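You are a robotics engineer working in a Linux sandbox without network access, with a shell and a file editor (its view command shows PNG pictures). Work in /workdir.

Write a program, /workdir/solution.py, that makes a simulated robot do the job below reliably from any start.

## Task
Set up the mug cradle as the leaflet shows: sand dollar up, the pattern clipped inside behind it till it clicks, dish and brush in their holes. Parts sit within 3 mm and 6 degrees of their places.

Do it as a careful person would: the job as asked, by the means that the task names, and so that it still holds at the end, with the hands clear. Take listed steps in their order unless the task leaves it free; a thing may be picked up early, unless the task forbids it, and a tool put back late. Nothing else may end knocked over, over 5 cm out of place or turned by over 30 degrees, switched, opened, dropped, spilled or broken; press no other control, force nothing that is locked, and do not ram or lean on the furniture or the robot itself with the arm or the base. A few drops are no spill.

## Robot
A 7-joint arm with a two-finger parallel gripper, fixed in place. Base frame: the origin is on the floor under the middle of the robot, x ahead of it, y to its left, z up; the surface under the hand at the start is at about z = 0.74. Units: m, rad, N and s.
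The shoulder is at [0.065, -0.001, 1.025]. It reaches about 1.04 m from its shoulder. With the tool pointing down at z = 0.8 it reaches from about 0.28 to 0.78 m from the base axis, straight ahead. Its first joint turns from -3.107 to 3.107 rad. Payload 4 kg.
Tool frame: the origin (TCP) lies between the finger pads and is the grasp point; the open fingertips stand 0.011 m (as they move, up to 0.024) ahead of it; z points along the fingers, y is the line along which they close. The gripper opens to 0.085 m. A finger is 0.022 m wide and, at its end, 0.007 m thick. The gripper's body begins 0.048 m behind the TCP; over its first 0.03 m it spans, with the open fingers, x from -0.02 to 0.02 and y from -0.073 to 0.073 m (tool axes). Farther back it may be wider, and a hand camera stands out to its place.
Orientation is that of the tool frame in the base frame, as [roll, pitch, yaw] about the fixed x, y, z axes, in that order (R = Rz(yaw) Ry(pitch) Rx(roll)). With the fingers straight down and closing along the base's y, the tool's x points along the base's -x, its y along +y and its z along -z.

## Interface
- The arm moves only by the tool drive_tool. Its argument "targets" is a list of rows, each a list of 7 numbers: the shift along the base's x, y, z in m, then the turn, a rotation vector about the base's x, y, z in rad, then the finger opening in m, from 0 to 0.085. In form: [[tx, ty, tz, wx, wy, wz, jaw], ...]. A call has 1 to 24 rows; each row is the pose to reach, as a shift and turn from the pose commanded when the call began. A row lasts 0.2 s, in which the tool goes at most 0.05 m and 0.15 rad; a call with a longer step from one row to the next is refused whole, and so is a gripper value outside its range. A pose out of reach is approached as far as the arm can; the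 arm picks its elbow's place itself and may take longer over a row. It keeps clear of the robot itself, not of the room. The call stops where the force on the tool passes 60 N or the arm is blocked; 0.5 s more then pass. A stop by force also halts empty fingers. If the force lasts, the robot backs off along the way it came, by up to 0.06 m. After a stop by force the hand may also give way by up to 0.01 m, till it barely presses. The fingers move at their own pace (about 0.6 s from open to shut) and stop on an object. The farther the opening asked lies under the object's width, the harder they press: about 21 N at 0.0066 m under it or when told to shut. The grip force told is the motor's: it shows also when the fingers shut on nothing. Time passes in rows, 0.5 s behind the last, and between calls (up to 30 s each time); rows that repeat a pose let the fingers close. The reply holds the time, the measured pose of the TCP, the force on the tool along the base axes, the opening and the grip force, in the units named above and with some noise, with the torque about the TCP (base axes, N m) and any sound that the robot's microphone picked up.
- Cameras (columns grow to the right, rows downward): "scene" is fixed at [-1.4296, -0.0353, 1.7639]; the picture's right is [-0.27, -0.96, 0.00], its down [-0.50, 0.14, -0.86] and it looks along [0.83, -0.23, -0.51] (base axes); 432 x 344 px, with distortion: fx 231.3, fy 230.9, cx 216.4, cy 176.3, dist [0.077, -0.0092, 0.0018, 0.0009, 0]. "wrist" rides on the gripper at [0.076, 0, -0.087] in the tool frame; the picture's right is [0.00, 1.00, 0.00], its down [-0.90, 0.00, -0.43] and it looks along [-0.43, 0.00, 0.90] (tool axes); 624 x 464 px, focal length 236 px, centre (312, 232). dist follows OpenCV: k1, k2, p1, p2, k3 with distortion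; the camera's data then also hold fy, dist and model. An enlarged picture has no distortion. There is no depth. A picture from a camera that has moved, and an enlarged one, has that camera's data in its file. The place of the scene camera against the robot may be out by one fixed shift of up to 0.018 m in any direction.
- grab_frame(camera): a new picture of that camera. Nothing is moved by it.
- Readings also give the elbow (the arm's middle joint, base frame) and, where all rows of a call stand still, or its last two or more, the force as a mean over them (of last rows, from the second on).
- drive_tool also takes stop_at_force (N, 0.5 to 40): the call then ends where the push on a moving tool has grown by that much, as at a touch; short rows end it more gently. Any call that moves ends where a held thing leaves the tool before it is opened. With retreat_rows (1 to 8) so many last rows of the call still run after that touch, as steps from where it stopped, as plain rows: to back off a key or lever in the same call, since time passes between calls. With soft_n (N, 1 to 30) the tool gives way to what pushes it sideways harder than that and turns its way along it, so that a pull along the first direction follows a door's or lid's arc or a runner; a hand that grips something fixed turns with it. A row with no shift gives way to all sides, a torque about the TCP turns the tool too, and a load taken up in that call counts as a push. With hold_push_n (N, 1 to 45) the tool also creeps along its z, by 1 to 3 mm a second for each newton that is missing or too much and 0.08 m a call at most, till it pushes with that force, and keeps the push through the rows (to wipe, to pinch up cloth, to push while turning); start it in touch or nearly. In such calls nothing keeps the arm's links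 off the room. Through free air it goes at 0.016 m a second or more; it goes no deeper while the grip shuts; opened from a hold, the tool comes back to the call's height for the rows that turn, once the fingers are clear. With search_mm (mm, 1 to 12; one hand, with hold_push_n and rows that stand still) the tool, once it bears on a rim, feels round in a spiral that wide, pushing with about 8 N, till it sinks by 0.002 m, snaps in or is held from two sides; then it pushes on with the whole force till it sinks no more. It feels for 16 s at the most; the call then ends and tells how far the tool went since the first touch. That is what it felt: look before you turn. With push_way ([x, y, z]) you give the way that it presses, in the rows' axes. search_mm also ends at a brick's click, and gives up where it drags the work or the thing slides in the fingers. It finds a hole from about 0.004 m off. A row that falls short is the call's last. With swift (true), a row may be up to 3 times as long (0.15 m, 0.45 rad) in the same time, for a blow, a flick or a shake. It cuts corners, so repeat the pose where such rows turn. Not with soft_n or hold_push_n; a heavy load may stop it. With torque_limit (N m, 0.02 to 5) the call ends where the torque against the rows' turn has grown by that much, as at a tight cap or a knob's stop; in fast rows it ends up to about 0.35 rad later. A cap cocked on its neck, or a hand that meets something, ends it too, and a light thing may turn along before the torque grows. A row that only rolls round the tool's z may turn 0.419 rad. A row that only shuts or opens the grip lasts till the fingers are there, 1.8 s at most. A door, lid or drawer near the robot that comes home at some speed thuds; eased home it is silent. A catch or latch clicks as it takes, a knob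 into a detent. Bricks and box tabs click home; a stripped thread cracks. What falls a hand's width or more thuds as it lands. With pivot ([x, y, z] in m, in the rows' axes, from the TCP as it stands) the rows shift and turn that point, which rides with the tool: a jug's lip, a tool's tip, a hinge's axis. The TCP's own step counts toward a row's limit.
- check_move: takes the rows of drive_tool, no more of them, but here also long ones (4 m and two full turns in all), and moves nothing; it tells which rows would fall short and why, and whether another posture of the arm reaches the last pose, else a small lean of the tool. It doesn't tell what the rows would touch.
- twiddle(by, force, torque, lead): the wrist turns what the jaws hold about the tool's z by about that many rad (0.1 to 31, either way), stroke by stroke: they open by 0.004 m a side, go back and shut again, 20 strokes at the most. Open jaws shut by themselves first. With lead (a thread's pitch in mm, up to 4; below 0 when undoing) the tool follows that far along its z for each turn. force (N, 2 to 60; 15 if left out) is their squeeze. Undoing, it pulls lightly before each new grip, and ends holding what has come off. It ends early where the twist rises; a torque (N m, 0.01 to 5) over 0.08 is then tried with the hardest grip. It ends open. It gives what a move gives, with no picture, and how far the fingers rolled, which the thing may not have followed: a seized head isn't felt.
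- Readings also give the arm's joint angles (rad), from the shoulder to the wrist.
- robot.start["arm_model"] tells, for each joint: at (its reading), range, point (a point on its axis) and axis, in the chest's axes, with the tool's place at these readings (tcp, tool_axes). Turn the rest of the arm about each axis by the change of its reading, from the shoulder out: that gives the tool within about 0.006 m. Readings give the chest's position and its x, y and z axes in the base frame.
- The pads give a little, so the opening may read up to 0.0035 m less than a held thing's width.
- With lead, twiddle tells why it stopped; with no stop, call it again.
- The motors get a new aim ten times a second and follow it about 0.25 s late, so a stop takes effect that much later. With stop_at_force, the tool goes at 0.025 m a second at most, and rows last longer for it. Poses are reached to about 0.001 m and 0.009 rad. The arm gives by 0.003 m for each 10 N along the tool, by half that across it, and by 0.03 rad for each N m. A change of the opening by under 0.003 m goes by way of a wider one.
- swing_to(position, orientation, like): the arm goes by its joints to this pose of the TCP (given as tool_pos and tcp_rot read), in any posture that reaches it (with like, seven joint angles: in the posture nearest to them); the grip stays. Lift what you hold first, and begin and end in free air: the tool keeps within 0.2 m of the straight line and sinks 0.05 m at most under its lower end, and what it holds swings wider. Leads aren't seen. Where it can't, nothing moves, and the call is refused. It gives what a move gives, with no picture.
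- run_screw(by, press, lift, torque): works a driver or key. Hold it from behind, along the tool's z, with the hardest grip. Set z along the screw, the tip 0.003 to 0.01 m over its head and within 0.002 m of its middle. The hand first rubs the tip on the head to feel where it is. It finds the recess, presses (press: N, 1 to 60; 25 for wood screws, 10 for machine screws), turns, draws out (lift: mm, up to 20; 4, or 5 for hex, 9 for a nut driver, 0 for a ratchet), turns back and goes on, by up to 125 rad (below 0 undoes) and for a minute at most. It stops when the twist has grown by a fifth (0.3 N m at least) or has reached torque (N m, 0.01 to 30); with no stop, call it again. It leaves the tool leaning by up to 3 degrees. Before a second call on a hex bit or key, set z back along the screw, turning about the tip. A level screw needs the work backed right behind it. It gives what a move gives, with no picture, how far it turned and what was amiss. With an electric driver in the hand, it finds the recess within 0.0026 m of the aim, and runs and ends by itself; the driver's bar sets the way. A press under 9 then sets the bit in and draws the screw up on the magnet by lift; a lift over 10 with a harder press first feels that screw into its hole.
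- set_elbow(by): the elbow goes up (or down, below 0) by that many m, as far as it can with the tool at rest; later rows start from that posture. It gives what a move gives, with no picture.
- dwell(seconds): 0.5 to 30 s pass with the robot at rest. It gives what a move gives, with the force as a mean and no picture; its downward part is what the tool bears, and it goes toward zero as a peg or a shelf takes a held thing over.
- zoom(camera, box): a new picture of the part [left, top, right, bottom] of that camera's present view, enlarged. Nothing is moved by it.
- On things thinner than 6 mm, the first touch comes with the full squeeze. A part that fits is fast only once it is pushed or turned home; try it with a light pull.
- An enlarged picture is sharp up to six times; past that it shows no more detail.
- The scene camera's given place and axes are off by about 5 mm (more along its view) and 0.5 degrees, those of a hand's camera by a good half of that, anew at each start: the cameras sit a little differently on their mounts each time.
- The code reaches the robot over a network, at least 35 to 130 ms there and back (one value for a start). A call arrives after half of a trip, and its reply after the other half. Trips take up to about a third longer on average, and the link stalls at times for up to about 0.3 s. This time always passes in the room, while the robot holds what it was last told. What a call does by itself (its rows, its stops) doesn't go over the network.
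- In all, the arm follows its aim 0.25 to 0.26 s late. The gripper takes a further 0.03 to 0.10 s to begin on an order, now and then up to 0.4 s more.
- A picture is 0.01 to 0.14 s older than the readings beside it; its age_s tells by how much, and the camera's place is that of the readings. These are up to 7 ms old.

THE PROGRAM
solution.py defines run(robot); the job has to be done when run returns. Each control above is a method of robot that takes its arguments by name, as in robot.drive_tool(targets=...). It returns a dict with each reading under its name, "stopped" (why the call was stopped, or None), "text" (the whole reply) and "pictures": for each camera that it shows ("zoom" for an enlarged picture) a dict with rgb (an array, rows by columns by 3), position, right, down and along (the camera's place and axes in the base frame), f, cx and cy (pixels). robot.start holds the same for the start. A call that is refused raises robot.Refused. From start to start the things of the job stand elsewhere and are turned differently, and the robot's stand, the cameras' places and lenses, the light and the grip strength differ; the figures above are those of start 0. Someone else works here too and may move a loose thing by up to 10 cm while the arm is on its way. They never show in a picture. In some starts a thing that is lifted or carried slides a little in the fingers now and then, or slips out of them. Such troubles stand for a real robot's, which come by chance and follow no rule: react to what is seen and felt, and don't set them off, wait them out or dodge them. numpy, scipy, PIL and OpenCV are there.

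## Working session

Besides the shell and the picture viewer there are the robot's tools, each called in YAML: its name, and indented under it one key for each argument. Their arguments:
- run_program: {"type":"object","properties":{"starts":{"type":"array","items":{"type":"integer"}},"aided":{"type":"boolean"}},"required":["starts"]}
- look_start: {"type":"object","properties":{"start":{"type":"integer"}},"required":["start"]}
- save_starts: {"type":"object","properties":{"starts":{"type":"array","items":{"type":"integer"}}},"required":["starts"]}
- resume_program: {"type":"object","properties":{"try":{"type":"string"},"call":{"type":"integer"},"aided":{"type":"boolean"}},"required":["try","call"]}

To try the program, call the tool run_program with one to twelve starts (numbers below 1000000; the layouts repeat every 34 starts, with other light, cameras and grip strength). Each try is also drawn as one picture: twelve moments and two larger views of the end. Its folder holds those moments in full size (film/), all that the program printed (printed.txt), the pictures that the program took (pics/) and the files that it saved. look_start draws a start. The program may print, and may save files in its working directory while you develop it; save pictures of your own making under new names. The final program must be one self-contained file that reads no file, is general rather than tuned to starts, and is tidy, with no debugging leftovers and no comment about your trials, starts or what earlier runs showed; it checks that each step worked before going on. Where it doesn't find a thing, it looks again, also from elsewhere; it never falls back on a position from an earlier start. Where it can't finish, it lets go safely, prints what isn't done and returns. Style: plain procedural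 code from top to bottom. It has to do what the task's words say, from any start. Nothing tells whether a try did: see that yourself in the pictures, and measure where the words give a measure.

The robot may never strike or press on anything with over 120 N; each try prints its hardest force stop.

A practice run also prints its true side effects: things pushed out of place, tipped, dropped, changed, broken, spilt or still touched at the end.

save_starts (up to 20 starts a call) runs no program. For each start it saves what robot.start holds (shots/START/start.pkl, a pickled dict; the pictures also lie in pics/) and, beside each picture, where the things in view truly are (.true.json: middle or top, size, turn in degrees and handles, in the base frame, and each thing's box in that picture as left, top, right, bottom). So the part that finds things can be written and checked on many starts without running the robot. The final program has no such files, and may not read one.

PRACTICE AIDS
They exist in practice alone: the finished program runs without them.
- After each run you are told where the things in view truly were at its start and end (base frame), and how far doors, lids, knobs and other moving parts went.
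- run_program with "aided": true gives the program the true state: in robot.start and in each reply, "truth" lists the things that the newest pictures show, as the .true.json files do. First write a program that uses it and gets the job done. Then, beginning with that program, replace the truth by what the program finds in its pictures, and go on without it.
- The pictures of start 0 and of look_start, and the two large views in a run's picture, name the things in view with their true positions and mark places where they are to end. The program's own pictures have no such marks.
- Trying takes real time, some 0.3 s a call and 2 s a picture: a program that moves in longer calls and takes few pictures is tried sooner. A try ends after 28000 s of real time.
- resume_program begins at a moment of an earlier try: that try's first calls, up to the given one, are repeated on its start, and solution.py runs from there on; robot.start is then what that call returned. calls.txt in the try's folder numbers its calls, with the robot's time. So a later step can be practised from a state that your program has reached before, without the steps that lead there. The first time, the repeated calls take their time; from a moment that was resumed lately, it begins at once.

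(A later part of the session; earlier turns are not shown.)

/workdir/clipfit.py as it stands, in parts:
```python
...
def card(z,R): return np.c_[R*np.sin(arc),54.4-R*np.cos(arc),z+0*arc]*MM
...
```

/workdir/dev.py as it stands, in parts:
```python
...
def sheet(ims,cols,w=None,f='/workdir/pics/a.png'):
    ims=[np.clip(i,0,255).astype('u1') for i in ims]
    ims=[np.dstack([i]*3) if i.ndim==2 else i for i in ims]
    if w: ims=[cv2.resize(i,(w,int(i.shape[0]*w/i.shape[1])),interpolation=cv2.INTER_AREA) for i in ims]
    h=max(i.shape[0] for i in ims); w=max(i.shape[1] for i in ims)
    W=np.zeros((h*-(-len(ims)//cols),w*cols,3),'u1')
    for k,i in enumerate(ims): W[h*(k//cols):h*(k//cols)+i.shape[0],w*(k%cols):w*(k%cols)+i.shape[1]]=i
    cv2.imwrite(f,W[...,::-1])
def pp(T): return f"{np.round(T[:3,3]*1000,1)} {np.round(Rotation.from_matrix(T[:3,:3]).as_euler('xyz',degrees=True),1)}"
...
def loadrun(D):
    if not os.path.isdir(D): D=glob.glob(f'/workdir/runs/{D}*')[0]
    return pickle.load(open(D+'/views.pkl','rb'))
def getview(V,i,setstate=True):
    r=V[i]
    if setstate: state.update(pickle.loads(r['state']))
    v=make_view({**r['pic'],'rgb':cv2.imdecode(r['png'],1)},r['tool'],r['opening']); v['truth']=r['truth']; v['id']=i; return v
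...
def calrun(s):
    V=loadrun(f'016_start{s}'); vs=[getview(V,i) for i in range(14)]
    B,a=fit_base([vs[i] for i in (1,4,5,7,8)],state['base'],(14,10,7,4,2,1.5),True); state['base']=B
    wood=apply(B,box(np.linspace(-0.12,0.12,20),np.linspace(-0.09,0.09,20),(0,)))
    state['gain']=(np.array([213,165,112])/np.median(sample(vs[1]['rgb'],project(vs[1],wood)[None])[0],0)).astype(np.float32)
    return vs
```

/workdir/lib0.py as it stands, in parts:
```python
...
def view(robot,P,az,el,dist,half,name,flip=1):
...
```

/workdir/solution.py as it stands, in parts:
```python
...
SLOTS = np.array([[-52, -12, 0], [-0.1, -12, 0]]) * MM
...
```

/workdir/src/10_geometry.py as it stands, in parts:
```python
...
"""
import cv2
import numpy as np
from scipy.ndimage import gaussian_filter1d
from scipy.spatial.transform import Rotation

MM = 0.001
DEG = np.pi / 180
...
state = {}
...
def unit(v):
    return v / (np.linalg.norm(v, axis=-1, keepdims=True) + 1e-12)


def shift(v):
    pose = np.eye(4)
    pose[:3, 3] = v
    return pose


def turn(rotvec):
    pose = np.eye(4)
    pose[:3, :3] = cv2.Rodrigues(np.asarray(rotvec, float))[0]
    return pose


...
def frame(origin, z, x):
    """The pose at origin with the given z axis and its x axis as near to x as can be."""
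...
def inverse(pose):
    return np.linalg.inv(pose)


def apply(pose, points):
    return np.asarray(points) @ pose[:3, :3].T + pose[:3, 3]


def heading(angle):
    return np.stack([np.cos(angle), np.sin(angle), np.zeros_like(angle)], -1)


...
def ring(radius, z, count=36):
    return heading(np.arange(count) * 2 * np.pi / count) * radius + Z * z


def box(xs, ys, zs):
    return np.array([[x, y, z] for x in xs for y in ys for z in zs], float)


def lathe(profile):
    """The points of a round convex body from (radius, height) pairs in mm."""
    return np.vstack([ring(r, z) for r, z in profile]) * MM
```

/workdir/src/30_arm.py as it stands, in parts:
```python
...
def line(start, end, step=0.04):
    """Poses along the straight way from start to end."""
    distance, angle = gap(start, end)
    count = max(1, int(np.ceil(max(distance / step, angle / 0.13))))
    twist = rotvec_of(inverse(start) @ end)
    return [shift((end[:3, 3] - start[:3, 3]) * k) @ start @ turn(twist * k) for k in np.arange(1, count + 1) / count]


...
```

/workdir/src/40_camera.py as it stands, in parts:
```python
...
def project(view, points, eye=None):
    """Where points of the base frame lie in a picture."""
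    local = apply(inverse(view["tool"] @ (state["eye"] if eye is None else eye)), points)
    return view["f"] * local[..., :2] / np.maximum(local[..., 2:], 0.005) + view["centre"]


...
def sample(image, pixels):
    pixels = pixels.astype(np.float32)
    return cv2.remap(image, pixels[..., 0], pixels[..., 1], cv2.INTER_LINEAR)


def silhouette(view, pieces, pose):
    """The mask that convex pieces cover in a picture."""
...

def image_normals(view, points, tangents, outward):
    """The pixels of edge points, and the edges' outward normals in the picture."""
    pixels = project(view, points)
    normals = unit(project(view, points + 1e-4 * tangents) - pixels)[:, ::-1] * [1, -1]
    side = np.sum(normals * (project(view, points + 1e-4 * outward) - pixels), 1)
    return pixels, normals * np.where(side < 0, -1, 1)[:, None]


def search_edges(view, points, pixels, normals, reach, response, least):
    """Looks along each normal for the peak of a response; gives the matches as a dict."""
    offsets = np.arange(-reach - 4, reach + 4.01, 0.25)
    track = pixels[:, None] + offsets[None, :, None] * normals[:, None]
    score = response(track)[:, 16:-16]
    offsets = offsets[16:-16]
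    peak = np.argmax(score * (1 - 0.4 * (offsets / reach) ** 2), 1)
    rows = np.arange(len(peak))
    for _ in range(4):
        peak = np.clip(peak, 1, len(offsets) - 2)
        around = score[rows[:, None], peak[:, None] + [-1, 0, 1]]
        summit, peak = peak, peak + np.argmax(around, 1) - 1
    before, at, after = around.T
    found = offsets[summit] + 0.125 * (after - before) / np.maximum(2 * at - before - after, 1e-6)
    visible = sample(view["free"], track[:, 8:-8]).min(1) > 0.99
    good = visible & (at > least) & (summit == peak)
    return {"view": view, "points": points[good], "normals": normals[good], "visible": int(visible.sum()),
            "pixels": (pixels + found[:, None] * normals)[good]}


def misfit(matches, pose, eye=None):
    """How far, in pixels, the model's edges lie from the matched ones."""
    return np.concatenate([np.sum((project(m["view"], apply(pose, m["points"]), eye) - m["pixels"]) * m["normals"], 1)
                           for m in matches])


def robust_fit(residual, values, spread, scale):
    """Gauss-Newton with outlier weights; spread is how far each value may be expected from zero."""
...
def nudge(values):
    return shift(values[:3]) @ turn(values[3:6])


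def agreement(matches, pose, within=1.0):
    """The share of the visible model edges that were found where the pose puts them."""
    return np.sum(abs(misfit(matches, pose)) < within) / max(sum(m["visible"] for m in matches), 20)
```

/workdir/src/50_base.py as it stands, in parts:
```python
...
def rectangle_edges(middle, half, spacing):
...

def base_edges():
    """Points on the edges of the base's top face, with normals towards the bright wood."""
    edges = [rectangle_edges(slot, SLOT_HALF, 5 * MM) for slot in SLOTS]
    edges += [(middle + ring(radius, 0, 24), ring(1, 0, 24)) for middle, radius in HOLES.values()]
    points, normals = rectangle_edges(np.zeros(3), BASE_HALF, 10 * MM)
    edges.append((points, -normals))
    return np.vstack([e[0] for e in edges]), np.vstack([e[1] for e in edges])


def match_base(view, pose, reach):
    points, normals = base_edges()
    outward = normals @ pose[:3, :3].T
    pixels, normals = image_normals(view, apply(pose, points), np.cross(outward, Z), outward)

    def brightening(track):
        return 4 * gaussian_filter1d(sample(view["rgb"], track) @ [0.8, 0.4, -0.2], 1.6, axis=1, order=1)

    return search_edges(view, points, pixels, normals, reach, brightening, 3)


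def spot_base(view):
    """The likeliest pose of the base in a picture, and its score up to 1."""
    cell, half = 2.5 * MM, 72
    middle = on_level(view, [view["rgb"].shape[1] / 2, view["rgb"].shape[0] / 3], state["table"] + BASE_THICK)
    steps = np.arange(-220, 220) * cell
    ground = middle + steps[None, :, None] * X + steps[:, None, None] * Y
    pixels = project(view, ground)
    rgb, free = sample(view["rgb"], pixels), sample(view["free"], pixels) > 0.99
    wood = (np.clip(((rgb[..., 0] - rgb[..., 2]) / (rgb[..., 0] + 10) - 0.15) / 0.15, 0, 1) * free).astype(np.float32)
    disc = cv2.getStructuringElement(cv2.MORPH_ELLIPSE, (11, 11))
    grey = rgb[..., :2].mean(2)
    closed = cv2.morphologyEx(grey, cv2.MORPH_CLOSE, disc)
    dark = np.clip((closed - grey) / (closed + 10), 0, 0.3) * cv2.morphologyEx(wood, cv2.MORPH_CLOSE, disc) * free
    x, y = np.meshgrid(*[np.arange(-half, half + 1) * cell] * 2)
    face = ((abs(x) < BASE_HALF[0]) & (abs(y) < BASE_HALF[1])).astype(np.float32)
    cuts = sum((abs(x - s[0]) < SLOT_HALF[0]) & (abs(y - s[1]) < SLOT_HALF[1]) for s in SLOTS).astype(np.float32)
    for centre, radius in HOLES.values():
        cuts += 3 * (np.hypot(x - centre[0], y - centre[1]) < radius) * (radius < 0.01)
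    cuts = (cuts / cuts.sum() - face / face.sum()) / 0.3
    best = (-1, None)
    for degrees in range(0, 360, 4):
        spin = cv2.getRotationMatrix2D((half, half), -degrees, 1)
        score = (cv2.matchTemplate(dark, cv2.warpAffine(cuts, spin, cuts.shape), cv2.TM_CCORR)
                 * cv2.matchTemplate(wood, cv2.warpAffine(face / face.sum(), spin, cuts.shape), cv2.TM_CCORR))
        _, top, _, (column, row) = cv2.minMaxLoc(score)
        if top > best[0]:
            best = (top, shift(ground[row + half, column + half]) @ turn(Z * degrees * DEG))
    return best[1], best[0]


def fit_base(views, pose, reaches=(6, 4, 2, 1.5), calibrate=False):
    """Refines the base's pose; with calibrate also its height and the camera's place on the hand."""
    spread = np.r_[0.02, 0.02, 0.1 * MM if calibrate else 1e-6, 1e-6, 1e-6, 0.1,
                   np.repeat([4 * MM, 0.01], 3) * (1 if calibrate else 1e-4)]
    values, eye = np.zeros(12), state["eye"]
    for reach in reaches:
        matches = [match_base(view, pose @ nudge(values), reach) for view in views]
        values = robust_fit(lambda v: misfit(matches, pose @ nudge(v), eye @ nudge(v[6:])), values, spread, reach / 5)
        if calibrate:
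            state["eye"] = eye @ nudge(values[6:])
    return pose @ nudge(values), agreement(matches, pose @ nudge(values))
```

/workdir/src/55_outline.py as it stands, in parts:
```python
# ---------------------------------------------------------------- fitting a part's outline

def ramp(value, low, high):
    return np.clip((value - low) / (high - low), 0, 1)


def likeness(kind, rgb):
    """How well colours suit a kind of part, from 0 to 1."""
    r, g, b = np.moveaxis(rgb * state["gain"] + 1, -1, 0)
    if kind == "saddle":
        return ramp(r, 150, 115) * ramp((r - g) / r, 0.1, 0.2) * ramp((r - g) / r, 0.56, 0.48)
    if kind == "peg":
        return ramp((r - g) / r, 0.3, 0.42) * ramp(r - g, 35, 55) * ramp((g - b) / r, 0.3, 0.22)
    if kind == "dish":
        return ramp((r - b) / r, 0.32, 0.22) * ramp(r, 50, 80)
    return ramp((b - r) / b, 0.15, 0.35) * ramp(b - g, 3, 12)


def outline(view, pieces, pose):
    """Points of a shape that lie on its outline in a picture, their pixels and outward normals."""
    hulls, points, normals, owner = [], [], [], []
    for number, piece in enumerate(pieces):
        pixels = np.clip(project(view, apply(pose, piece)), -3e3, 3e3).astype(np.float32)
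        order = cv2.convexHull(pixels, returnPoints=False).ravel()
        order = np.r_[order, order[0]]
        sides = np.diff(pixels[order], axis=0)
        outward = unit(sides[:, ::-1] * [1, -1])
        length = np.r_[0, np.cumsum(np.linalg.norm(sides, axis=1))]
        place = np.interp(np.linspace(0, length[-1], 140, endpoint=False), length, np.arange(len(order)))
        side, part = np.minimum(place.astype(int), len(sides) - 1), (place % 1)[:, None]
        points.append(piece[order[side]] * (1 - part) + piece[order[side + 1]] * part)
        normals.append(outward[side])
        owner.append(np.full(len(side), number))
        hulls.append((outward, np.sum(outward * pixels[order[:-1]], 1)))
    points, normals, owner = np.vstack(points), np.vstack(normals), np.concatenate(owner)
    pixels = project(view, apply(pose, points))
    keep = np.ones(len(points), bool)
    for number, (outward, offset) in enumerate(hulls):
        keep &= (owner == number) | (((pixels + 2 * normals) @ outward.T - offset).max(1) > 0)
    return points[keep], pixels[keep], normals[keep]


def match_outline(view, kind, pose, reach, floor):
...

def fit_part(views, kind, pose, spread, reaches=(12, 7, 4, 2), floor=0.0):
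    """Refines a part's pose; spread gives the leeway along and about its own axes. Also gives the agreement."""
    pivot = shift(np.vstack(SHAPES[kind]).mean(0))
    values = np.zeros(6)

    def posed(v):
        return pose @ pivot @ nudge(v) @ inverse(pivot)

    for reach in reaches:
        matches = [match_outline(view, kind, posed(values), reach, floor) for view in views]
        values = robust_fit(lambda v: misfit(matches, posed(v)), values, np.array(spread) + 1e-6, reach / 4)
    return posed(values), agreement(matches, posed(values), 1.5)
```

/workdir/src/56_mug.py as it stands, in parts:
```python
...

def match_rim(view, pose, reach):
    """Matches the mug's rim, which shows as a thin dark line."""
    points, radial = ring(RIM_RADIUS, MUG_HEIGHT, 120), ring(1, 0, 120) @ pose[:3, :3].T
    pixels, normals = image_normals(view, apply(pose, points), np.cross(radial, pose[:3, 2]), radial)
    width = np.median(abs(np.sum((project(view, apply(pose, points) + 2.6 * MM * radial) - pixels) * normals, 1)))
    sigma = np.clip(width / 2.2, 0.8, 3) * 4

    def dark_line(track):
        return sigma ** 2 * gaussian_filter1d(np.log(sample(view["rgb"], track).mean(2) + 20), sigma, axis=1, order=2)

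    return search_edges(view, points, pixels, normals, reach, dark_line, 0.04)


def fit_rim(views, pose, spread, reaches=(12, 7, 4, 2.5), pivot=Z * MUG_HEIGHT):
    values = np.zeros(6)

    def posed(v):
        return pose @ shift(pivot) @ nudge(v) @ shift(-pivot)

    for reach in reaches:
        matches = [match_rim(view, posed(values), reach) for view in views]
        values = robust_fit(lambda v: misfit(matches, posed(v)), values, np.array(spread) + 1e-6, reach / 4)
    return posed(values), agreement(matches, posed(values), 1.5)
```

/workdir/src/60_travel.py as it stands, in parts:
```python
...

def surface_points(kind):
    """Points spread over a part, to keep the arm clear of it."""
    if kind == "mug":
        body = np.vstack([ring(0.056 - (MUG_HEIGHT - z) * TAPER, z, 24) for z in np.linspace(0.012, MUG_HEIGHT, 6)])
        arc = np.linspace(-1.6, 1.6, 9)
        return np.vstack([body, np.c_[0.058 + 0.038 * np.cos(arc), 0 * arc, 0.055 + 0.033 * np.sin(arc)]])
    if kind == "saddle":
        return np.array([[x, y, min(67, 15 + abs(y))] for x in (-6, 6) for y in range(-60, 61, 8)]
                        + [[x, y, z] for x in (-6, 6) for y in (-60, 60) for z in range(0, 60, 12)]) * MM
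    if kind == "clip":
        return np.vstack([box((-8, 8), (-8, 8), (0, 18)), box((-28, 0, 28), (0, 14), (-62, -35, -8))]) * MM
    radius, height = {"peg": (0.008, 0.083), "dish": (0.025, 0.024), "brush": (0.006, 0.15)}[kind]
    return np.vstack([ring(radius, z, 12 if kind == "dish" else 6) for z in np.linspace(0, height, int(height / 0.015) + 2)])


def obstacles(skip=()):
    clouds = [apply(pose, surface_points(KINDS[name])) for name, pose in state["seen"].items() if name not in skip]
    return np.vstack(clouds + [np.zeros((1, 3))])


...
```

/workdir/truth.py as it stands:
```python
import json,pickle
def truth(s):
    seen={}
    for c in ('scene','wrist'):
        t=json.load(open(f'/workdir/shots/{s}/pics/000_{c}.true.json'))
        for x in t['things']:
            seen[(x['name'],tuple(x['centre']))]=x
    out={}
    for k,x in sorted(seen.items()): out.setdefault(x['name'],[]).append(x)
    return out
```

View /workdir/pics/a.png

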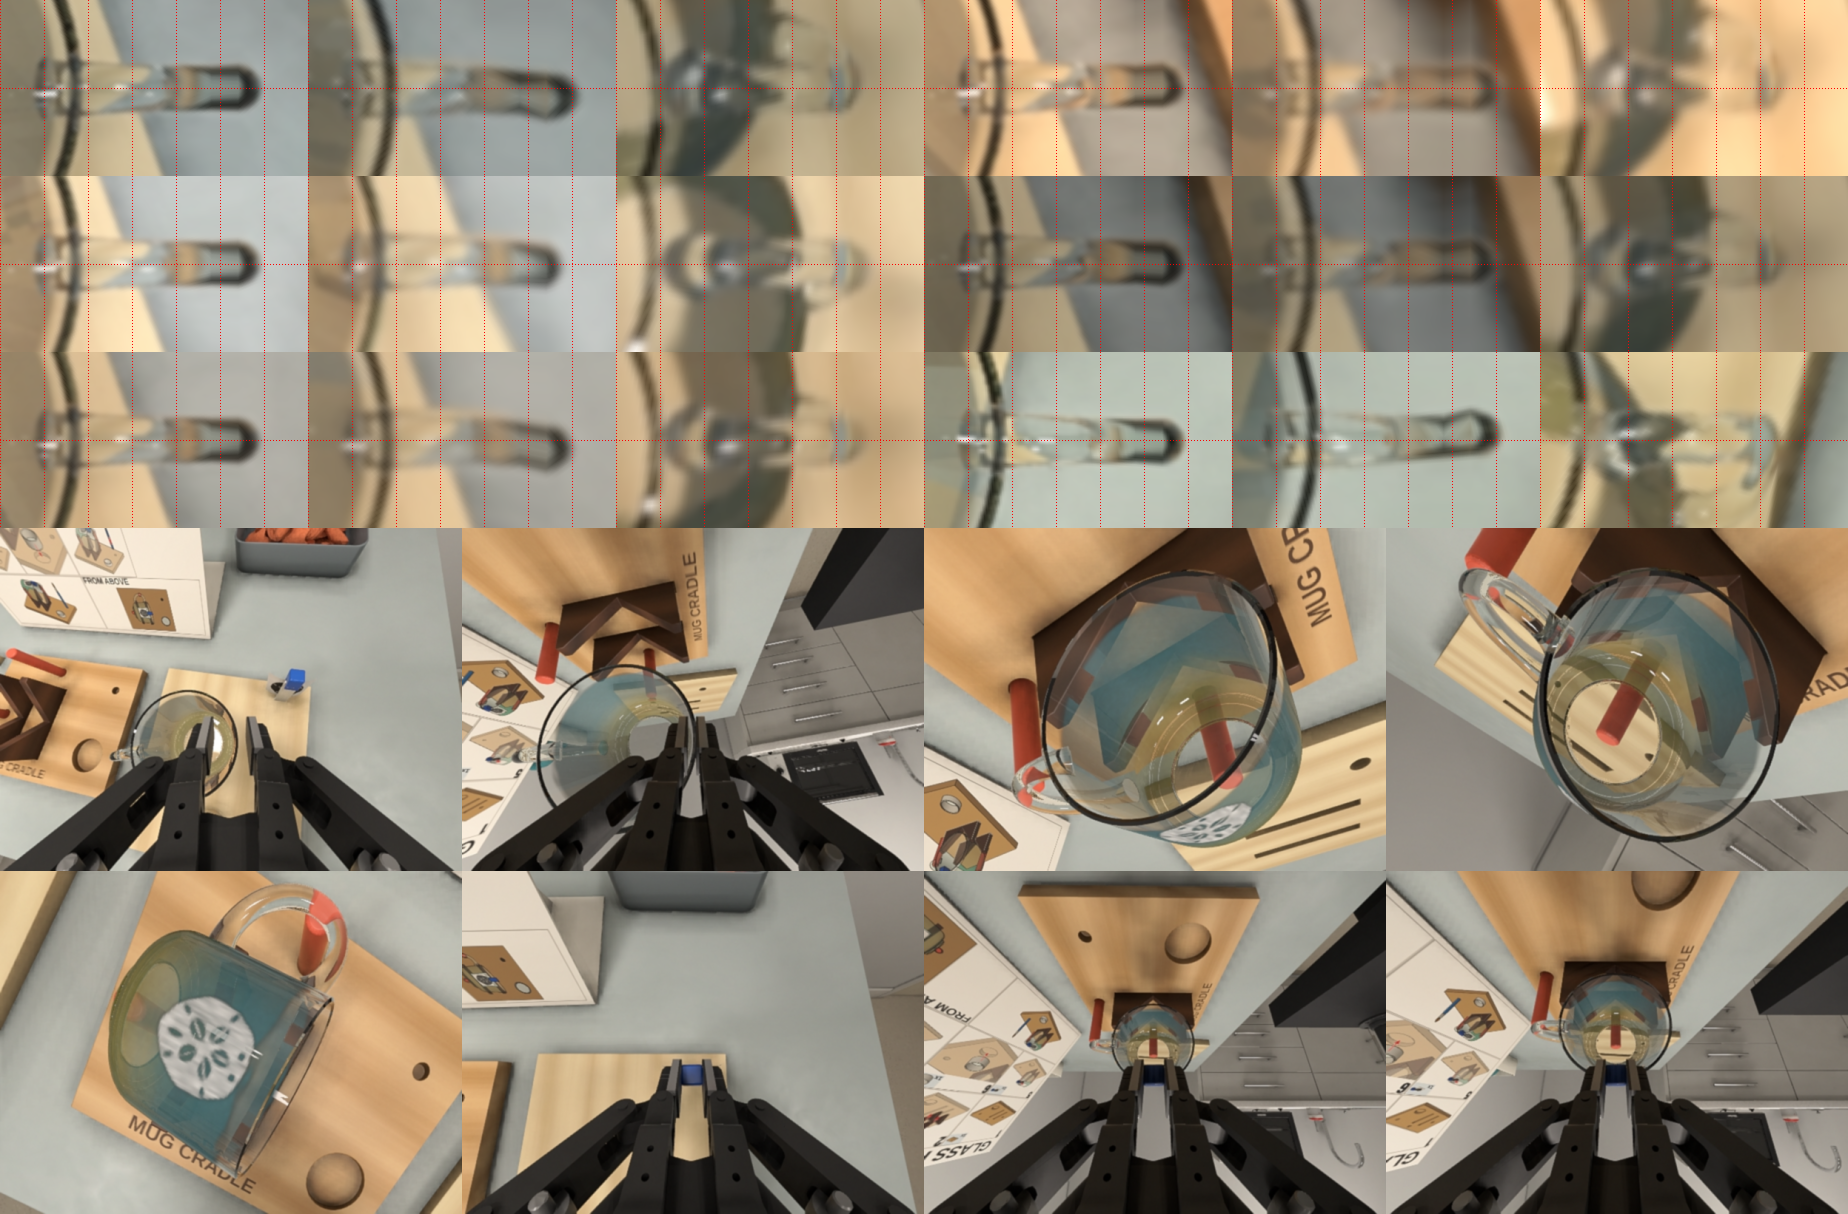

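```bash
cd /workdir && cat > t.py <<'E'
from dev import *
V=loadrun('008'); vs=[getview(V,i) for i in (6,7,8)]; B=state['base']; M=state['seen']['mug']
M,a=fit_rim(vs[:2],M,[.005,.005,.005,.1,.1,0]); print(pp(inverse(B)@M),a,(inverse(B)@M)[:3,2],pp(inverse(B)@fit_base(vs,B)[0]))
u,z=np.meshgrid(np.arange(-35,35,1/8),np.arange(90,10,-1/8)); R=56-(94.3-z)*0.0875; a=u/R
P=np.stack([R*np.sin(a),R*np.cos(a),z],-1)*MM
im=sample(vs[2]['rgb'],project(vs[2],apply(M,P))); im[::80,::2]=(255,0,0); im[::2,40::80]=(255,0,0); ims=[im]
V=loadrun('014'); v=getview(V,7); im=sample(v['rgb'],project(v,apply(M,P))); im[::80,::2]=(255,0,0); im[::2,40::80]=(255,0,0); ims.append(im)
# leaflet top view rectified on the base's corners
L=cv2.imread('runs/004_start1/lz22.png')[...,::-1].astype('f4'); m=((L[...,0]-L[...,2])/(L[...,0]+1)>0.35).astype('u1')
c=max(cv2.findContours(m,cv2.RETR_EXTERNAL,cv2.CHAIN_APPROX_NONE)[0],key=cv2.contourArea); q=cv2.approxPolyDP(c,8,True)[:,0].astype('f4'); q=q[np.argsort(np.arctan2(*(q-q.mean(0)).T[::-1]))]; q+=0.6*np.sign(q-q.mean(0)); print(q)
H=cv2.getPerspectiveTransform(q,np.float32([[0,0],[270,0],[270,210],[0,210]])*4-0.5); W=cv2.warpPerspective(L,H,(1080,840),flags=cv2.INTER_CUBIC); W[::3,20::40]=(255,0,0); W[20::40,::3]=(255,0,0); W[:,540]=W[420]=(0,255,0)
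ims.append(W[120:800,400:980]); sheet(ims,3)
E
python3 t.py
```

```text
[-83.2 -12.2  72.2] [82.9  0.  90.1] 0.8375 [0.99 0.   0.12] [-0.4 -0.1 -0. ] [-0.   0.  -0.1]
[[265.4 110.4]
 [557.6  98.4]
 [540.6 335.6]
 [274.4 342.6]]
```

View /workdir/pics/a.png

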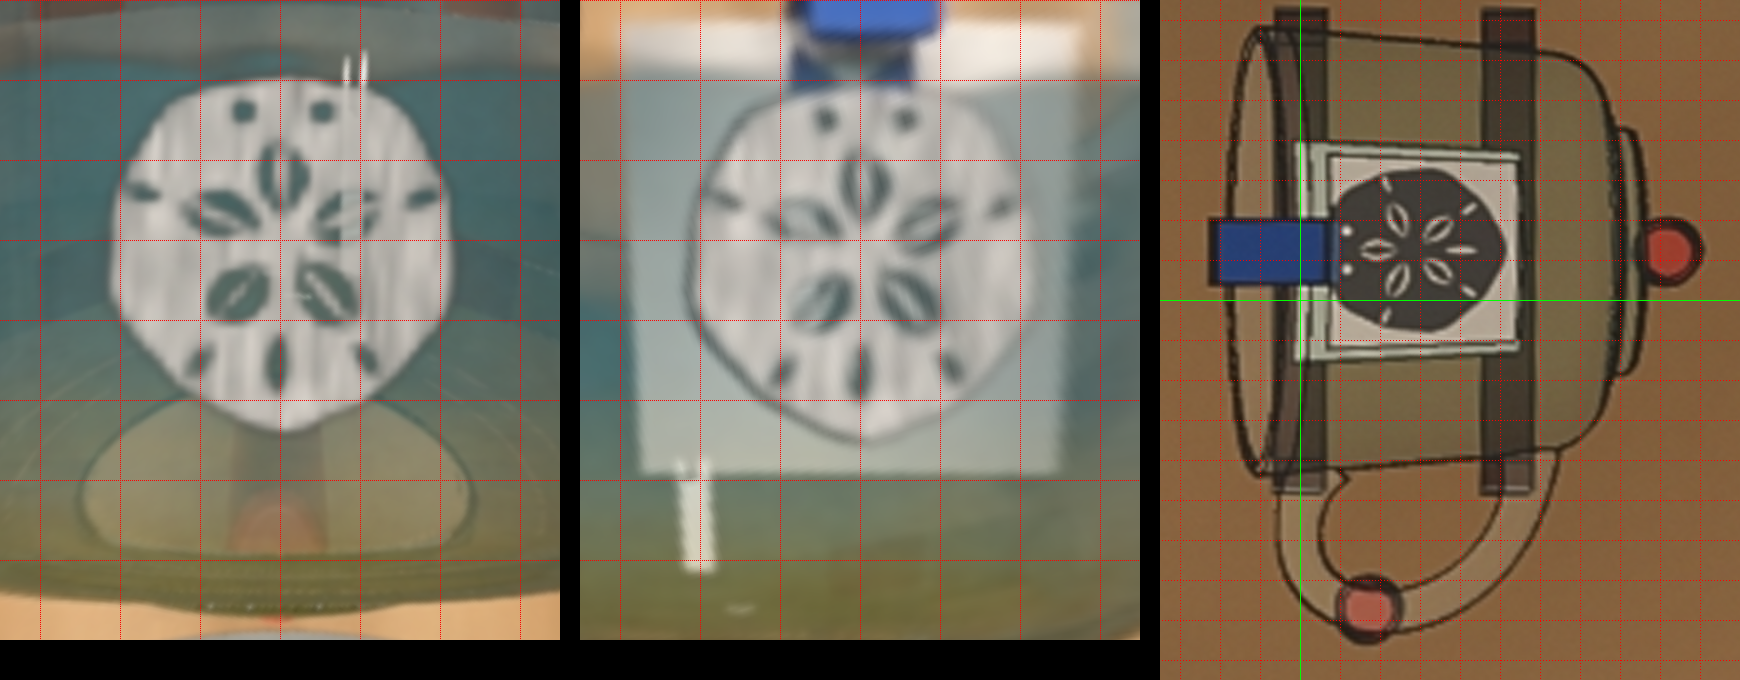

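```bash
cd /workdir && cp -r src src_old && cat > src/20_models.py <<'E'
# ---------------------------------------------------------------- the kit

KINDS = {"rear saddle": "saddle", "front saddle": "saddle", "foot peg": "peg", "handle peg": "peg",
         "mug": "mug", "clip": "clip", "dish": "dish", "brush": "brush", "clip stand": "stand"}
STEPS = list(KINDS)[:-1]

# The cradle's frame lies in the middle of the base's top face; the mug's mouth faces +x.
BASE_HALF = np.array([134.6, 104.6]) * MM
BASE_THICK = 20 * MM
BOARD_THICK = 18 * MM
HOLE_DEPTH = 10 * MM
SLOT_HALF = np.array([6.7, 60.6]) * MM
HOLES = {name: np.array([x, y, 0]) * MM for name, x, y in (
    ("rear saddle", -52, -12), ("front saddle", -0.1, -12), ("foot peg", -92, -12),
    ("handle peg", -17.6, 77.5), ("dish", 87.8, -49.9), ("brush", 97.8, 60))}
BORES = {"peg": 8.6 * MM, "dish": 25.7 * MM, "brush": 6.8 * MM}

# The mug's frame lies in its foot, with x to the handle and y to the sand dollar.
RIM_RADIUS = 54.4 * MM
MUG_HEIGHT = 94.3 * MM
TAPER = 5 * DEG
HANDLE = np.array([[x, 0, z] for x, z in ((57, 80), (65, 83), (75, 84), (84, 78), (90, 67), (89.5, 55),
                                          (85, 44), (77, 35), (67, 29), (55, 25))]) * MM
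# Half of the sand dollar's outline: the way round the wall, and the depth under the rim.
EMBLEM = np.array([(0, 58), (7, 55.3), (14, 50), (20, 42.5), (21.2, 38), (20.5, 29), (17.5, 22), (14, 16.5)]) * MM

# The clip's frame lies under its block, with y to the card's hollow side; this is its place on the mug.
CLIP_SEAT = shift([0, RIM_RADIUS, MUG_HEIGHT]) @ turn(Z * np.pi)
SEATS = {name: shift(middle - Z * HOLE_DEPTH) for name, middle in HOLES.items()}
SEATS["mug"] = frame(np.array([-82.7, -12, 72.4]) * MM, [np.cos(7 * DEG), 0, np.sin(7 * DEG)], Y)
SEATS["clip"] = SEATS["mug"] @ CLIP_SEAT

# Each shape is a list of convex pieces, with z up as the part stands on its board.
HORN = np.array([[x, y, z] for x in (-6, 6) for y, z in ((0, 0), (60, 0), (60, 67), (52, 67), (0, 15))]) * MM
BLOCK = np.vstack([(np.array([6, 5.4, 7]) + 2 * unit(box((0, 1), (0, 1), (0, 1))[1:])) * corner + Z * 9
                   for corner in box((-1, 1), (-1, 1), (-1, 1))]) * MM
SHAPES = {
    "saddle": [HORN, HORN * [1, -1, 1]],
    "peg": [lathe([(7, 0), (8, 1), (8, 82), (7, 83)])],
    "mug": [lathe([(30, 0), (44, 9), (49.5, 22), (56, 94.3)]), np.vstack([HANDLE + Y * 5 * MM, HANDLE - Y * 5 * MM])],
    "clip": [BLOCK, box((-7.5, 7.5), (-5.5, -3.3), (1, -9.3)) * MM, box((-7.5, 7.5), (4, 6.4), (1, -14.6)) * MM],
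    "dish": [lathe([(25, 0), (25, 24)])],
    "brush": [lathe([(6, 0), (6, 100)])],
    "stand": [box((-12, 12), (-2, 2), (0, -80)) * MM],
}
# These pieces take up room but are not of the part's colour.
TRIMS = {"clip": [np.vstack([box((-28, 28), (11, 16), (-4, -62)), box((-8, 8), (3,), (-4, -62))]) * MM],
         "brush": [lathe([(6, 100), (6, 150)])]}
WIDTHS = {"saddle": 12 * MM, "peg": 16 * MM, "mug": 6 * MM, "clip": 16 * MM, "dish": 50 * MM, "brush": 12 * MM}
# How many turns about its z leave a part looking the same.
SYMMETRY = {"saddle": 2, "peg": 18, "mug": 1, "clip": 1, "dish": 18, "brush": 18}
# How a loose part may rest: the height of its frame over the table, and its tilt about x.
RESTS = {kind: [shift(Z * height * MM) @ turn(X * tilt * DEG) for height, tilt in rests] for kind, rests in {
    "saddle": [(6, 0), (18, 0)], "peg": [(6, 0), (18, 0)], "brush": [(6, 0), (18, 0)], "mug": [(18, 0), (0, 0)],
    "dish": [(18, 0), (10, 0), (0, 0)], "clip": [(98.2, -5.7), (79.4, 2), (61.4, 2)]}.items()}


def body(kind):
    return SHAPES[kind] + TRIMS.get(kind, [])


def depth_outside(pieces, points):
    """How far points lie outside a shape; below zero inside it."""
    planes = [ConvexHull(piece).equations for piece in pieces]
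    return np.min([(points @ p[:, :3].T + p[:, 3]).max(1) for p in planes], 0)


def lattice(pieces, spacing, margin):
    """Evenly spaced points through the box round a shape."""
    low, high = np.vstack(pieces).min(0) - margin, np.vstack(pieces).max(0) + margin
    return box(*[np.linspace(a, b, int((b - a) / spacing) + 2) for a, b in zip(low, high)])


@cache
def surface_points(kind):
    """Points spread over a part, to keep the arm clear of it."""
    points = lattice(body(kind), 9 * MM, 0)
    return np.vstack([points[abs(depth_outside(body(kind), points) + 2 * MM) < 2.5 * MM]]
                     + [piece[::3] if len(piece) > 30 else piece for piece in body(kind)])


def emblem_edges(radius):
    """Points round the sand dollar on a wall with that radius at the rim, and directions out of it."""
    steps = np.arange(0.1, len(EMBLEM) - 1, 0.2)
    half = np.column_stack([np.interp(steps, np.arange(len(EMBLEM)), column) for column in EMBLEM.T])
    way, depth = np.vstack([half[::-1] * [-1, 1], half]).T
    radius = radius - depth * TAPER
    facing = heading(np.pi / 2 - way / radius)
    points = facing * radius[:, None] + Z * (MUG_HEIGHT - depth[:, None])
    return points, unit(np.cross(facing, np.gradient(points, axis=0))), facing


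E
sed -i 's/^import cv2$/from functools import cache\n\nimport cv2/; s/^from scipy.spatial.transform/from scipy.spatial import ConvexHull\nfrom scipy.spatial.transform/' src/10_geometry.py
python3 - <<'E'
s=open('src/40_camera.py').read()
s=s.replace('''def image_normals(''','''def uncovered(view, skip=()):
    """The view with all known things masked out, but for the named ones."""
    poses = {**state["seen"], **({state["held"]: view["tool"] @ state["grip"]} if state["held"] else {})}
    hidden = np.zeros(view["free"].shape, np.uint8)
    for name, pose in poses.items():
        if name not in skip and apply(inverse(view["tool"] @ state["eye"]), pose[:3, 3])[2] > 0.04:
            hidden |= silhouette(view, body(KINDS[name]), pose)
    return {**view, "free": view["free"] * (1 - hidden)}


def image_normals(''')
s=s.replace('''def misfit(''','''def match_edges(view, pose, edges, colour, reach):
    """Matches edges, given as points, directions in which a colour grows, and the normals of their faces."""
    points, outward, facing = edges
    outward, facing = outward @ pose[:3, :3].T, facing @ pose[:3, :3].T
    pixels, normals = image_normals(view, apply(pose, points), np.cross(outward, facing), outward)

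    def growth(track):
        return 4 * gaussian_filter1d(sample(view["rgb"], track) @ colour, 1.6, axis=1, order=1)

    return search_edges(view, points, pixels, normals, reach, growth, 3)


def misfit(''')
s=s.replace('''    offsets = np.arange(-reach - 4''','''    if not len(points):
        return {"view": view, "points": points, "normals": normals, "visible": 0, "pixels": pixels}
    offsets = np.arange(-reach - 4''')
open('src/40_camera.py','w').write(s)
s=open('src/50_base.py').read()
a=s.index('def base_edges'); b=s.index('def spot_base')
s=s[:a]+'''@cache
def base_edges():
    """The edges of the base's top face, with directions towards the bright wood."""
    points, normals = rectangle_edges(np.zeros(3), BASE_HALF, 8 * MM)
    edges = [(points, -normals)]
    for name, middle in HOLES.items():
        bore = BORES.get(KINDS[name])
        edges.append((middle + ring(bore, 0, 24), ring(1, 0, 24)) if bore else rectangle_edges(middle, SLOT_HALF, 5 * MM))
    return np.vstack([e[0] for e in edges]), np.vstack([e[1] for e in edges]), Z


def level_grid(middle, half, cell):
    steps = np.arange(-round(half / cell), round(half / cell) + 1) * cell
    return middle + steps[None, :, None] * X + steps[:, None, None] * Y


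def woodiness(rgb):
    return ramp((rgb[..., 0] - rgb[..., 2]) / (rgb[..., 0] + 10), 0.15, 0.3)


'''+s[b:]
s=s.replace('''    steps = np.arange(-220, 220) * cell
    ground = middle + steps[None, :, None] * X + steps[:, None, None] * Y
''','''    ground = level_grid(middle, 0.55, cell)
''')
s=s.replace('''(np.clip(((rgb[..., 0] - rgb[..., 2]) / (rgb[..., 0] + 10) - 0.15) / 0.15, 0, 1) * free).astype(np.float32)''','woodiness(rgb) * free')
s=s.replace('''    cuts = sum((abs(x - s[0]) < SLOT_HALF[0]) & (abs(y - s[1]) < SLOT_HALF[1]) for s in SLOTS).astype(np.float32)
    for centre, radius in HOLES.values():
        cuts += 3 * (np.hypot(x - centre[0], y - centre[1]) < radius) * (radius < 0.01)
''','''    cuts = np.zeros_like(face)
    for name, (a, b, _) in HOLES.items():
        if KINDS[name] == "saddle":
            cuts += (abs(x - a) < SLOT_HALF[0]) & (abs(y - b) < SLOT_HALF[1])
        elif name != "dish":
            cuts += 3 * (np.hypot(x - a, y - b) < BORES[KINDS[name]])
''')
s=s.replace('match_base(view, pose @ nudge(values), reach)','match_edges(view, pose @ nudge(values), base_edges(), [0.8, 0.4, -0.2], reach)')
open('src/50_base.py','w').write(s)
s=open('src/10_geometry.py').read()
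s=s.replace('def shift(','def ramp(value, low, high):\n    return np.clip((value - low) / (high - low), 0, 1)\n\n\ndef shift(')
open('src/10_geometry.py','w').write(s)
s=open('src/55_outline.py').read()
a=s.index('def ramp'); b=s.index('def outline'); c=s.index('def fit_part')
s=s[:a].replace("fitting a part's outline","fitting parts to pictures")+'''def likeness(kind, rgb):
    """How well colours suit a kind of part, from 0 to 1."""
    r, g, b = np.moveaxis(rgb * state["gain"] + 1, -1, 0)
    if kind == "saddle":
        return ramp(r, 150, 115) * ramp((r - g) / r, 0.1, 0.2) * ramp((r - g) / r, 0.56, 0.48)
    if kind == "peg":
        return ramp((r - g) / r, 0.3, 0.42) * ramp(r - g, 35, 55) * ramp((g - b) / r, 0.3, 0.22)
    green = (g - r) / np.maximum(b - r, 1)
    return ramp((b - r) / b, 0.15, 0.35) * ramp(b - g, 3, 12) * ramp(green, *((0.55, 0.45) if kind == "clip" else (0.32, 0.42)))


'''+s[b:c]+'''def match_rim(view, pose, reach):
    """Matches the mug's rim, which shows as a thin dark line."""
    points, radial = ring(RIM_RADIUS, MUG_HEIGHT, 120), ring(1, 0, 120) @ pose[:3, :3].T
    pixels, normals = image_normals(view, apply(pose, points), np.cross(radial, pose[:3, 2]), radial)
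    width = np.median(abs(np.sum((project(view, apply(pose, points) + 2.6 * MM * radial) - pixels) * normals, 1)))
    sigma = np.clip(width / 2.2, 0.8, 3) * 4

    def dark_line(track):
        return sigma ** 2 * gaussian_filter1d(np.log(sample(view["rgb"], track).mean(2) + 20), sigma, axis=1, order=2)

    shown = towards_camera(view, pose, points)[:, 2] > 0.3
    return search_edges(view, points[shown], pixels[shown], normals[shown], reach, dark_line, 0.04)


def towards_camera(view, pose, points):
    """Directions from points of a part to the camera, in the part's frame."""
    return unit((inverse(pose) @ view["tool"] @ state["eye"])[:3, 3] - points)


def match_emblem(view, kind, pose, reach):
    """Matches the sand dollar: white on the mug's outside, black on both sides of the clip's card."""
    points, outward, facing = emblem_edges(56 * MM if kind == "mug" else 51.4 * MM)
    if kind == "clip":
        back = inverse(CLIP_SEAT)
        points, outward, facing = apply(back, points), -outward @ back[:3, :3].T, facing @ back[:3, :3].T
    square = np.sum(towards_camera(view, pose, points) * facing, 1)
    shown = (square if kind == "mug" else abs(square)) > 0.3
    return match_edges(view, pose, (points[shown], outward[shown], facing[shown]), [-1, 0, 0], reach)


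def match_part(view, kind, pose, reach, floor):
    if kind == "mug":
        return [match_rim(view, pose, reach), match_emblem(view, kind, pose, reach)]
    if kind == "dish":
        return [match_edges(view, pose, (ring(radius * MM, 24 * MM, 60), ring(side, 0, 60), Z), [0, 0, 1], reach)
                for radius, side in ((22.1, 1), (24.9, -1))]
    return [match_outline(view, kind, pose, reach, floor)] + ([match_emblem(view, kind, pose, reach)] if kind == "clip" else [])


def fit_part(views, kind, pose, spread, pivot=None, reaches=(14, 8, 4, 2.5)):
    """Refines a part's pose and gives its agreement; spread is the leeway (mm, degrees) in the pivot's axes."""
    pivot = pose @ shift(np.vstack(SHAPES[kind]).mean(0)) if pivot is None else pivot
    local, values = inverse(pivot) @ pose, np.zeros(6)
    spread = np.array(spread) * np.repeat([MM, DEG], 3) + 1e-6
    floor = state["table"] + (BASE_THICK + MM) * (pose[2, 2] > 0.7)
    for reach in reaches:
        matches = [m for view in views for m in match_part(view, kind, pose, reach, floor)]
        values = robust_fit(lambda v: misfit(matches, pivot @ nudge(v) @ local), values, spread, reach / 4)
        pose = pivot @ nudge(values) @ local
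    return pose, agreement(matches, pose, 1.5)


'''
open('src/55_outline.py','w').write(s)
s=open('src/60_travel.py').read()
s=s[:s.index('def surface_points')]+s[s.index('def obstacles'):]
open('src/60_travel.py','w').write(s)
E
rm src/56_mug.py; cat > src/56_spot.py <<'E'
# ---------------------------------------------------------------- finding loose parts

@cache
def marks(kind):
    """Points that should show a part's look, and points near it that should not."""
    if kind in ("mug", "dish"):
        radius, height = (RIM_RADIUS, MUG_HEIGHT) if kind == "mug" else (23.5 * MM, 24 * MM)
        return ring(radius, height, 48), ring(radius + 8 * MM, height, 48)
    points = np.random.default_rng(0).permutation(lattice(SHAPES[kind], 3 * MM, 10 * MM))
    depth = depth_outside(SHAPES[kind], points)
    return points[depth < -MM][:60], points[(depth > 4 * MM) & (depth < 10 * MM)][:90]


def evidence(view, kind, ground):
    """How much each point of a level grid looks like the part."""
    pixels = project(view, ground)
    rgb = sample(view["rgb"], pixels)
    disc = cv2.getStructuringElement(cv2.MORPH_ELLIPSE, (5, 5))
    if kind == "mug":
        like = ramp(cv2.morphologyEx(np.log(rgb.mean(2) + 20), cv2.MORPH_BLACKHAT, disc), 0.03, 0.25)
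    elif kind == "dish":
        like = ramp(cv2.morphologyEx(np.log(rgb[..., 2] + 20), cv2.MORPH_TOPHAT, disc), 0.02, 0.15)
    else:
        like = likeness(kind, rgb)
    return np.where(sample(view["free"], pixels) > 0.99, like, np.float32(0.3))


def spot(views, kind, rest, middle, half):
    """The place near middle where a part, resting in the given way, suits all views best, with its score."""
    cell, layer = 2 * MM, 5 * MM
    inside, outside = (apply(rest, points) for points in marks(kind))
    points, centre = np.vstack([inside, outside]), inside.mean(0)
    weights = np.r_[np.full(len(inside), 1 / len(inside)), np.full(len(outside), -1 / len(outside))]
    border = int(np.linalg.norm((points - centre)[:, :2], axis=1).max() / cell) + 2
    ground = level_grid(np.r_[middle[:2], state["table"] + centre[2]], half + border * cell, cell)
    levels = np.round((points[:, 2] - centre[2]) / layer).astype(int)
    volume = {k: np.min([evidence(view, kind, ground + Z * k * layer) for view in views], 0) for k in set(levels)}
    size, best = len(ground) - 2 * border, (-np.inf, None)
    turns = 360 if abs(rest[2, 2]) < 0.7 else 180 if kind == "saddle" else 1
    for degrees in range(0, turns, 5):
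        spin = turn(Z * degrees * DEG) @ shift(-centre)
        cells = np.round(apply(spin, points)[:, :2] / cell).astype(int) + border
        score = sum(w * volume[k][y:y + size, x:x + size] for w, k, (x, y) in zip(weights, levels, cells))
        _, top, _, (column, row) = cv2.minMaxLoc(score)
        if top > best[0]:
            best = (top, shift(ground[row + border, column + border]) @ spin @ rest)
    return best


def face_handle(view, pose):
    """Turns a standing mug's pose to its handle, a narrow band with two edges when seen from above."""
    angles = np.arange(720) * 0.5 * DEG
    arch = np.column_stack([np.interp(np.arange(0.5, 4, 0.15), np.arange(5), column[:5]) for column in HANDLE.T])
    spine = arch[:, 0, None] * heading(angles)[:, None] + arch[:, 2, None] * Z
    sides = []
    for side in (-1, 1):
        across = side * heading(angles + np.pi / 2)[:, None] * MM
        edge, near, far = (np.log(sample(view["rgb"], project(view, apply(pose, spine + across * d))) + 20) for d in (4, 6.5, 9))
        sides.append(np.clip(np.linalg.norm(edge - near, axis=2) - np.linalg.norm(far - near, axis=2), 0, 0.5))
    score = gaussian_filter1d(np.sqrt(sides[0] * sides[1]).mean(1), 1.5, mode="wrap")
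    return pose @ turn(Z * angles[np.argmax(score)])


def refine(views, kind, pose):
    """Fits a part that was spotted; the clip is tried facing every way."""
    if kind == "mug":
        pose, share = fit_part(views, kind, pose, (5, 5, 0.5, 0.2, 0.2, 0))
        return face_handle(max(views, key=lambda v: towards_camera(v, pose, Z * MUG_HEIGHT)[2]), pose), share
    if kind == "clip":
        block = shift(apply(pose, Z * 9 * MM))
        guesses = [block @ turn(Z * degrees * DEG) @ inverse(block) @ pose for degrees in range(0, 360, 30)]
        return max((fit_part(views, kind, guess, (3, 3, 1, 1, 1, 15)) for guess in guesses), key=lambda fit: fit[1])
    lean = 0.3 if kind == "dish" else 4
    return fit_part(views, kind, pose, (5, 5, 5, lean, lean, 5 * (kind == "saddle")))


def detect(views, name, middle, half=0.17):
    """Looks for a part near middle; notes its pose and tells whether it was found."""
    kind = KINDS[name]
    views = [uncovered(view, [other for other in KINDS if other == name or KINDS[other] != kind]) for view in views]
    spots = sorted((spot(views, kind, rest, middle, half) for rest in RESTS[kind]), key=lambda found: -found[0])
    for score, guess in spots[:2]:
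        pose, share = refine(views, kind, guess)
        dbg("detect", name, score, guess, pose, share)
        if score > 0.25 and share > 0.45:
            state["seen"][name] = pose
            return True
    return False


E
cat >> dev.py <<'E'
def dbg(*a): print('   ',' '.join(pp(x) if isinstance(x,np.ndarray) and x.shape==(4,4) else (f'{x:.3g}' if isinstance(x,(float,np.floating)) else str(x)) for x in a))
E
cat > t.py <<'E'
from dev import *
for s in (0,6,7,10,11,24):
    vs=calrun(s); T=state['seen']; state['seen']={}; print(s)
    for n in STEPS:
        k=KINDS[n]; c=np.mean([T[m][:3,3] for m in (STEPS[:4] if n in STEPS[:4] else STEPS[4:])],0); t=time.time()
        ok=detect([vs[2],vs[6]] if n in STEPS[:4] else [vs[3],vs[9]],n,c)
        if ok: print(n,pp(min((inverse(T[m])@state['seen'][n] for m in T if KINDS[m]==k),key=lambda d:np.linalg.norm(d[:3,3]))),round(time.time()-t,1))
        else: print(n,'NOT FOUND')
E
python3 t.py | awk '/detect/{sc=$4; if($3!="saddle"&&$3!="peg")sc=$3; sh=$NF; next}{print $0, " score",sc,"share",sh}'
```

```text
0  score  share 
rear saddle [-0.5  0.5 -0.5] [  -0.2   -0.1 -179.6] 0.6  score 0.824 share 0.991
front saddle [ 0.5  0.1 -0.2] [   0.1   -0.1 -179.5] 0.6  score 0.773 share 0.991
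foot peg [ 0.2 -0.  -0.6] [-0.  -0.2 54. ] 0.3  score 0.918 share 1
handle peg [-0.9  0.4 -0.4] [ 0.3  0.3 54. ] 0.2  score 0.881 share 0.98
mug [-0.1 -0.5 -0.2] [0.  0.  0.5] 0.1  score 0.91 share 0.879
clip [ 0.3  0.3 -0.7] [-5.6 -0.6  0.8] 0.7  score 0.846 share 0.801
dish [ 0.5 -0.2 -0.5] [-0. -0. 45.] 0.1  score 0.911 share 1
brush [ 2.9 -0.6 -7. ] [-1.5 -0.7 45. ] 0.3  score 0.428 share 0.827
6  score 0.428 share 0.827
rear saddle [ 0.7  0.2 -1.5] [ -0.2   0.1 179.9] 0.5  score 0.838 share 0.988
front saddle [ 0.6  0.4 -1.4] [ -0.1   0.1 179.9] 0.5  score 0.786 share 0.987
foot peg [ 0.3  0.4 -1.5] [-0.3 -0.2 52. ] 0.2  score 0.924 share 1
handle peg [ 0.1 -0.1 -1.2] [-0.4 -0.  52. ] 0.2  score 0.846 share 1
mug [ 0.3 -0.2  0.1] [  0.   -0.  102.5] 0.1  score 0.877 share 0.883
clip [-0.2  0.3  0.5] [-5.3 -0.6  1.9] 0.8  score 0.852 share 0.75
dish [0.1 0.3 0.2] [-0.  0. 45.] 0.1  score 0.968 share 1
brush [ 1.8 -0.6 12. ] [-0.8 -0.2 45. ] 0.3  score 0.355 share 0.537
7  score 0.355 share 0.537
rear saddle [ 0.1  0.2 -1.5] [   0.3    0.4 -179.2] 0.6  score 0.487 share 1
front saddle NOT FOUND  score 0.148 share 0.133
foot peg [ 0.1 -0.6 -1.3] [-0.1  0.2 99. ] 0.2  score 0.94 share 1
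handle peg [ 0.   0.1 -2.3] [-0.1  0.8 99. ] 0.3  score 0.638 share 0.992
mug [ 0.7  0.  -0.5] [-0.   0.1 -0. ] 0.1  score 0.797 share 0.787
clip [ 0.1 -3.6 -1.6] [2.3 0.4 1.5] 0.7  score 0.794 share 0.786
dish [-0.5  0.3 -0.4] [-0.  0. 97.] 0.0  score 0.902 share 0.988
brush [ 2.8 -0.3 -6.8] [-2.2  0.8 97. ] 0.2  score 0.368 share 0.822
10  score 0.368 share 0.822
rear saddle [ 0.2  0.5 -1.1] [  0.    0.  179.8] 0.7  score 0.808 share 0.991
front saddle [-0.   0.3 -0.8] [  0.1   0.1 179.9] 0.6  score 0.752 share 0.988
foot peg [-0.1 -0.1 -0.9] [ 0.1 -0.1 50. ] 0.3  score 0.928 share 1
handle peg [-0.7  0.2 -1. ] [ 0.4  0.4 50. ] 0.3  score 0.908 share 0.995
mug [ 0.4 -0.  -0.3] [-0.  0. -0.] 0.1  score 0.88 share 0.896
clip [ 1.4 -1.1 -1.9] [ 3.6 -2.2 15.4] 0.7  score 0.76 share 0.483
dish [-0.   0.1 -0.6] [-0. -0. 47.] 0.1  score 0.801 share 0.975
brush [ 2.7 -1.3 12. ] [-1.  -0.2 47. ] 0.3  score 0.342 share 0.541
11  score 0.342 share 0.541
rear saddle [-0.2  0.6 -1.3] [   0.3   -0.3 -179.9] 0.6  score 0.842 share 0.989
front saddle [ 0.1  0.4 -0.6] [   0.4    0.1 -179.6] 0.6  score 0.569 share 0.992
foot peg [ 0.6  0.5 -1.3] [-0.1 -0.2 36. ] 0.2  score 0.95 share 1
handle peg [ 0.1  0.9 -1. ] [-0.1 -0.4 36. ] 0.2  score 0.904 share 1
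mug [ 0.1  0.1 -0.2] [-0.   0.   0.5] 0.1  score 0.776 share 0.899
clip [-0.2 -0.   0.1] [-5.5 -0.5  1.7] 0.7  score 0.829 share 0.797
dish [ 0.  -0.  -0.1] [-0. -0. 46.] 0.1  score 0.799 share 0.963
brush [ 2.3  0.  -5.9] [-1.6 -1.1 46. ] 0.3  score 0.4 share 0.825
24  score 0.4 share 0.825
rear saddle [-0.3  0.2 -2.3] [  0.1   0.  179.9] 0.5  score 0.818 share 1
front saddle [ 0.1 -0.  -2.2] [   0.3    0.1 -179.9] 0.6  score 0.788 share 0.994
foot peg [-0.1 -0.  -1.7] [ 0.2  0.1 51. ] 0.2  score 0.929 share 1
handle peg [-1.5 -0.7 -1.7] [ 0.5  0.8 51. ] 0.2  score 0.85 share 1
mug [-0.6 -0.7  0.1] [-0.   0.1 -0. ] 0.1  score 0.792 share 0.909
clip [ 0.3 -0.1  0.5] [-6.2 -0.2  0.4] 0.7  score 0.645 share 0.741
dish [0.6 0.4 0.5] [-0. -0. 51.] 0.1  score 0.761 share 0.942
brush NOT FOUND  score 0.0707 share 0.615
```

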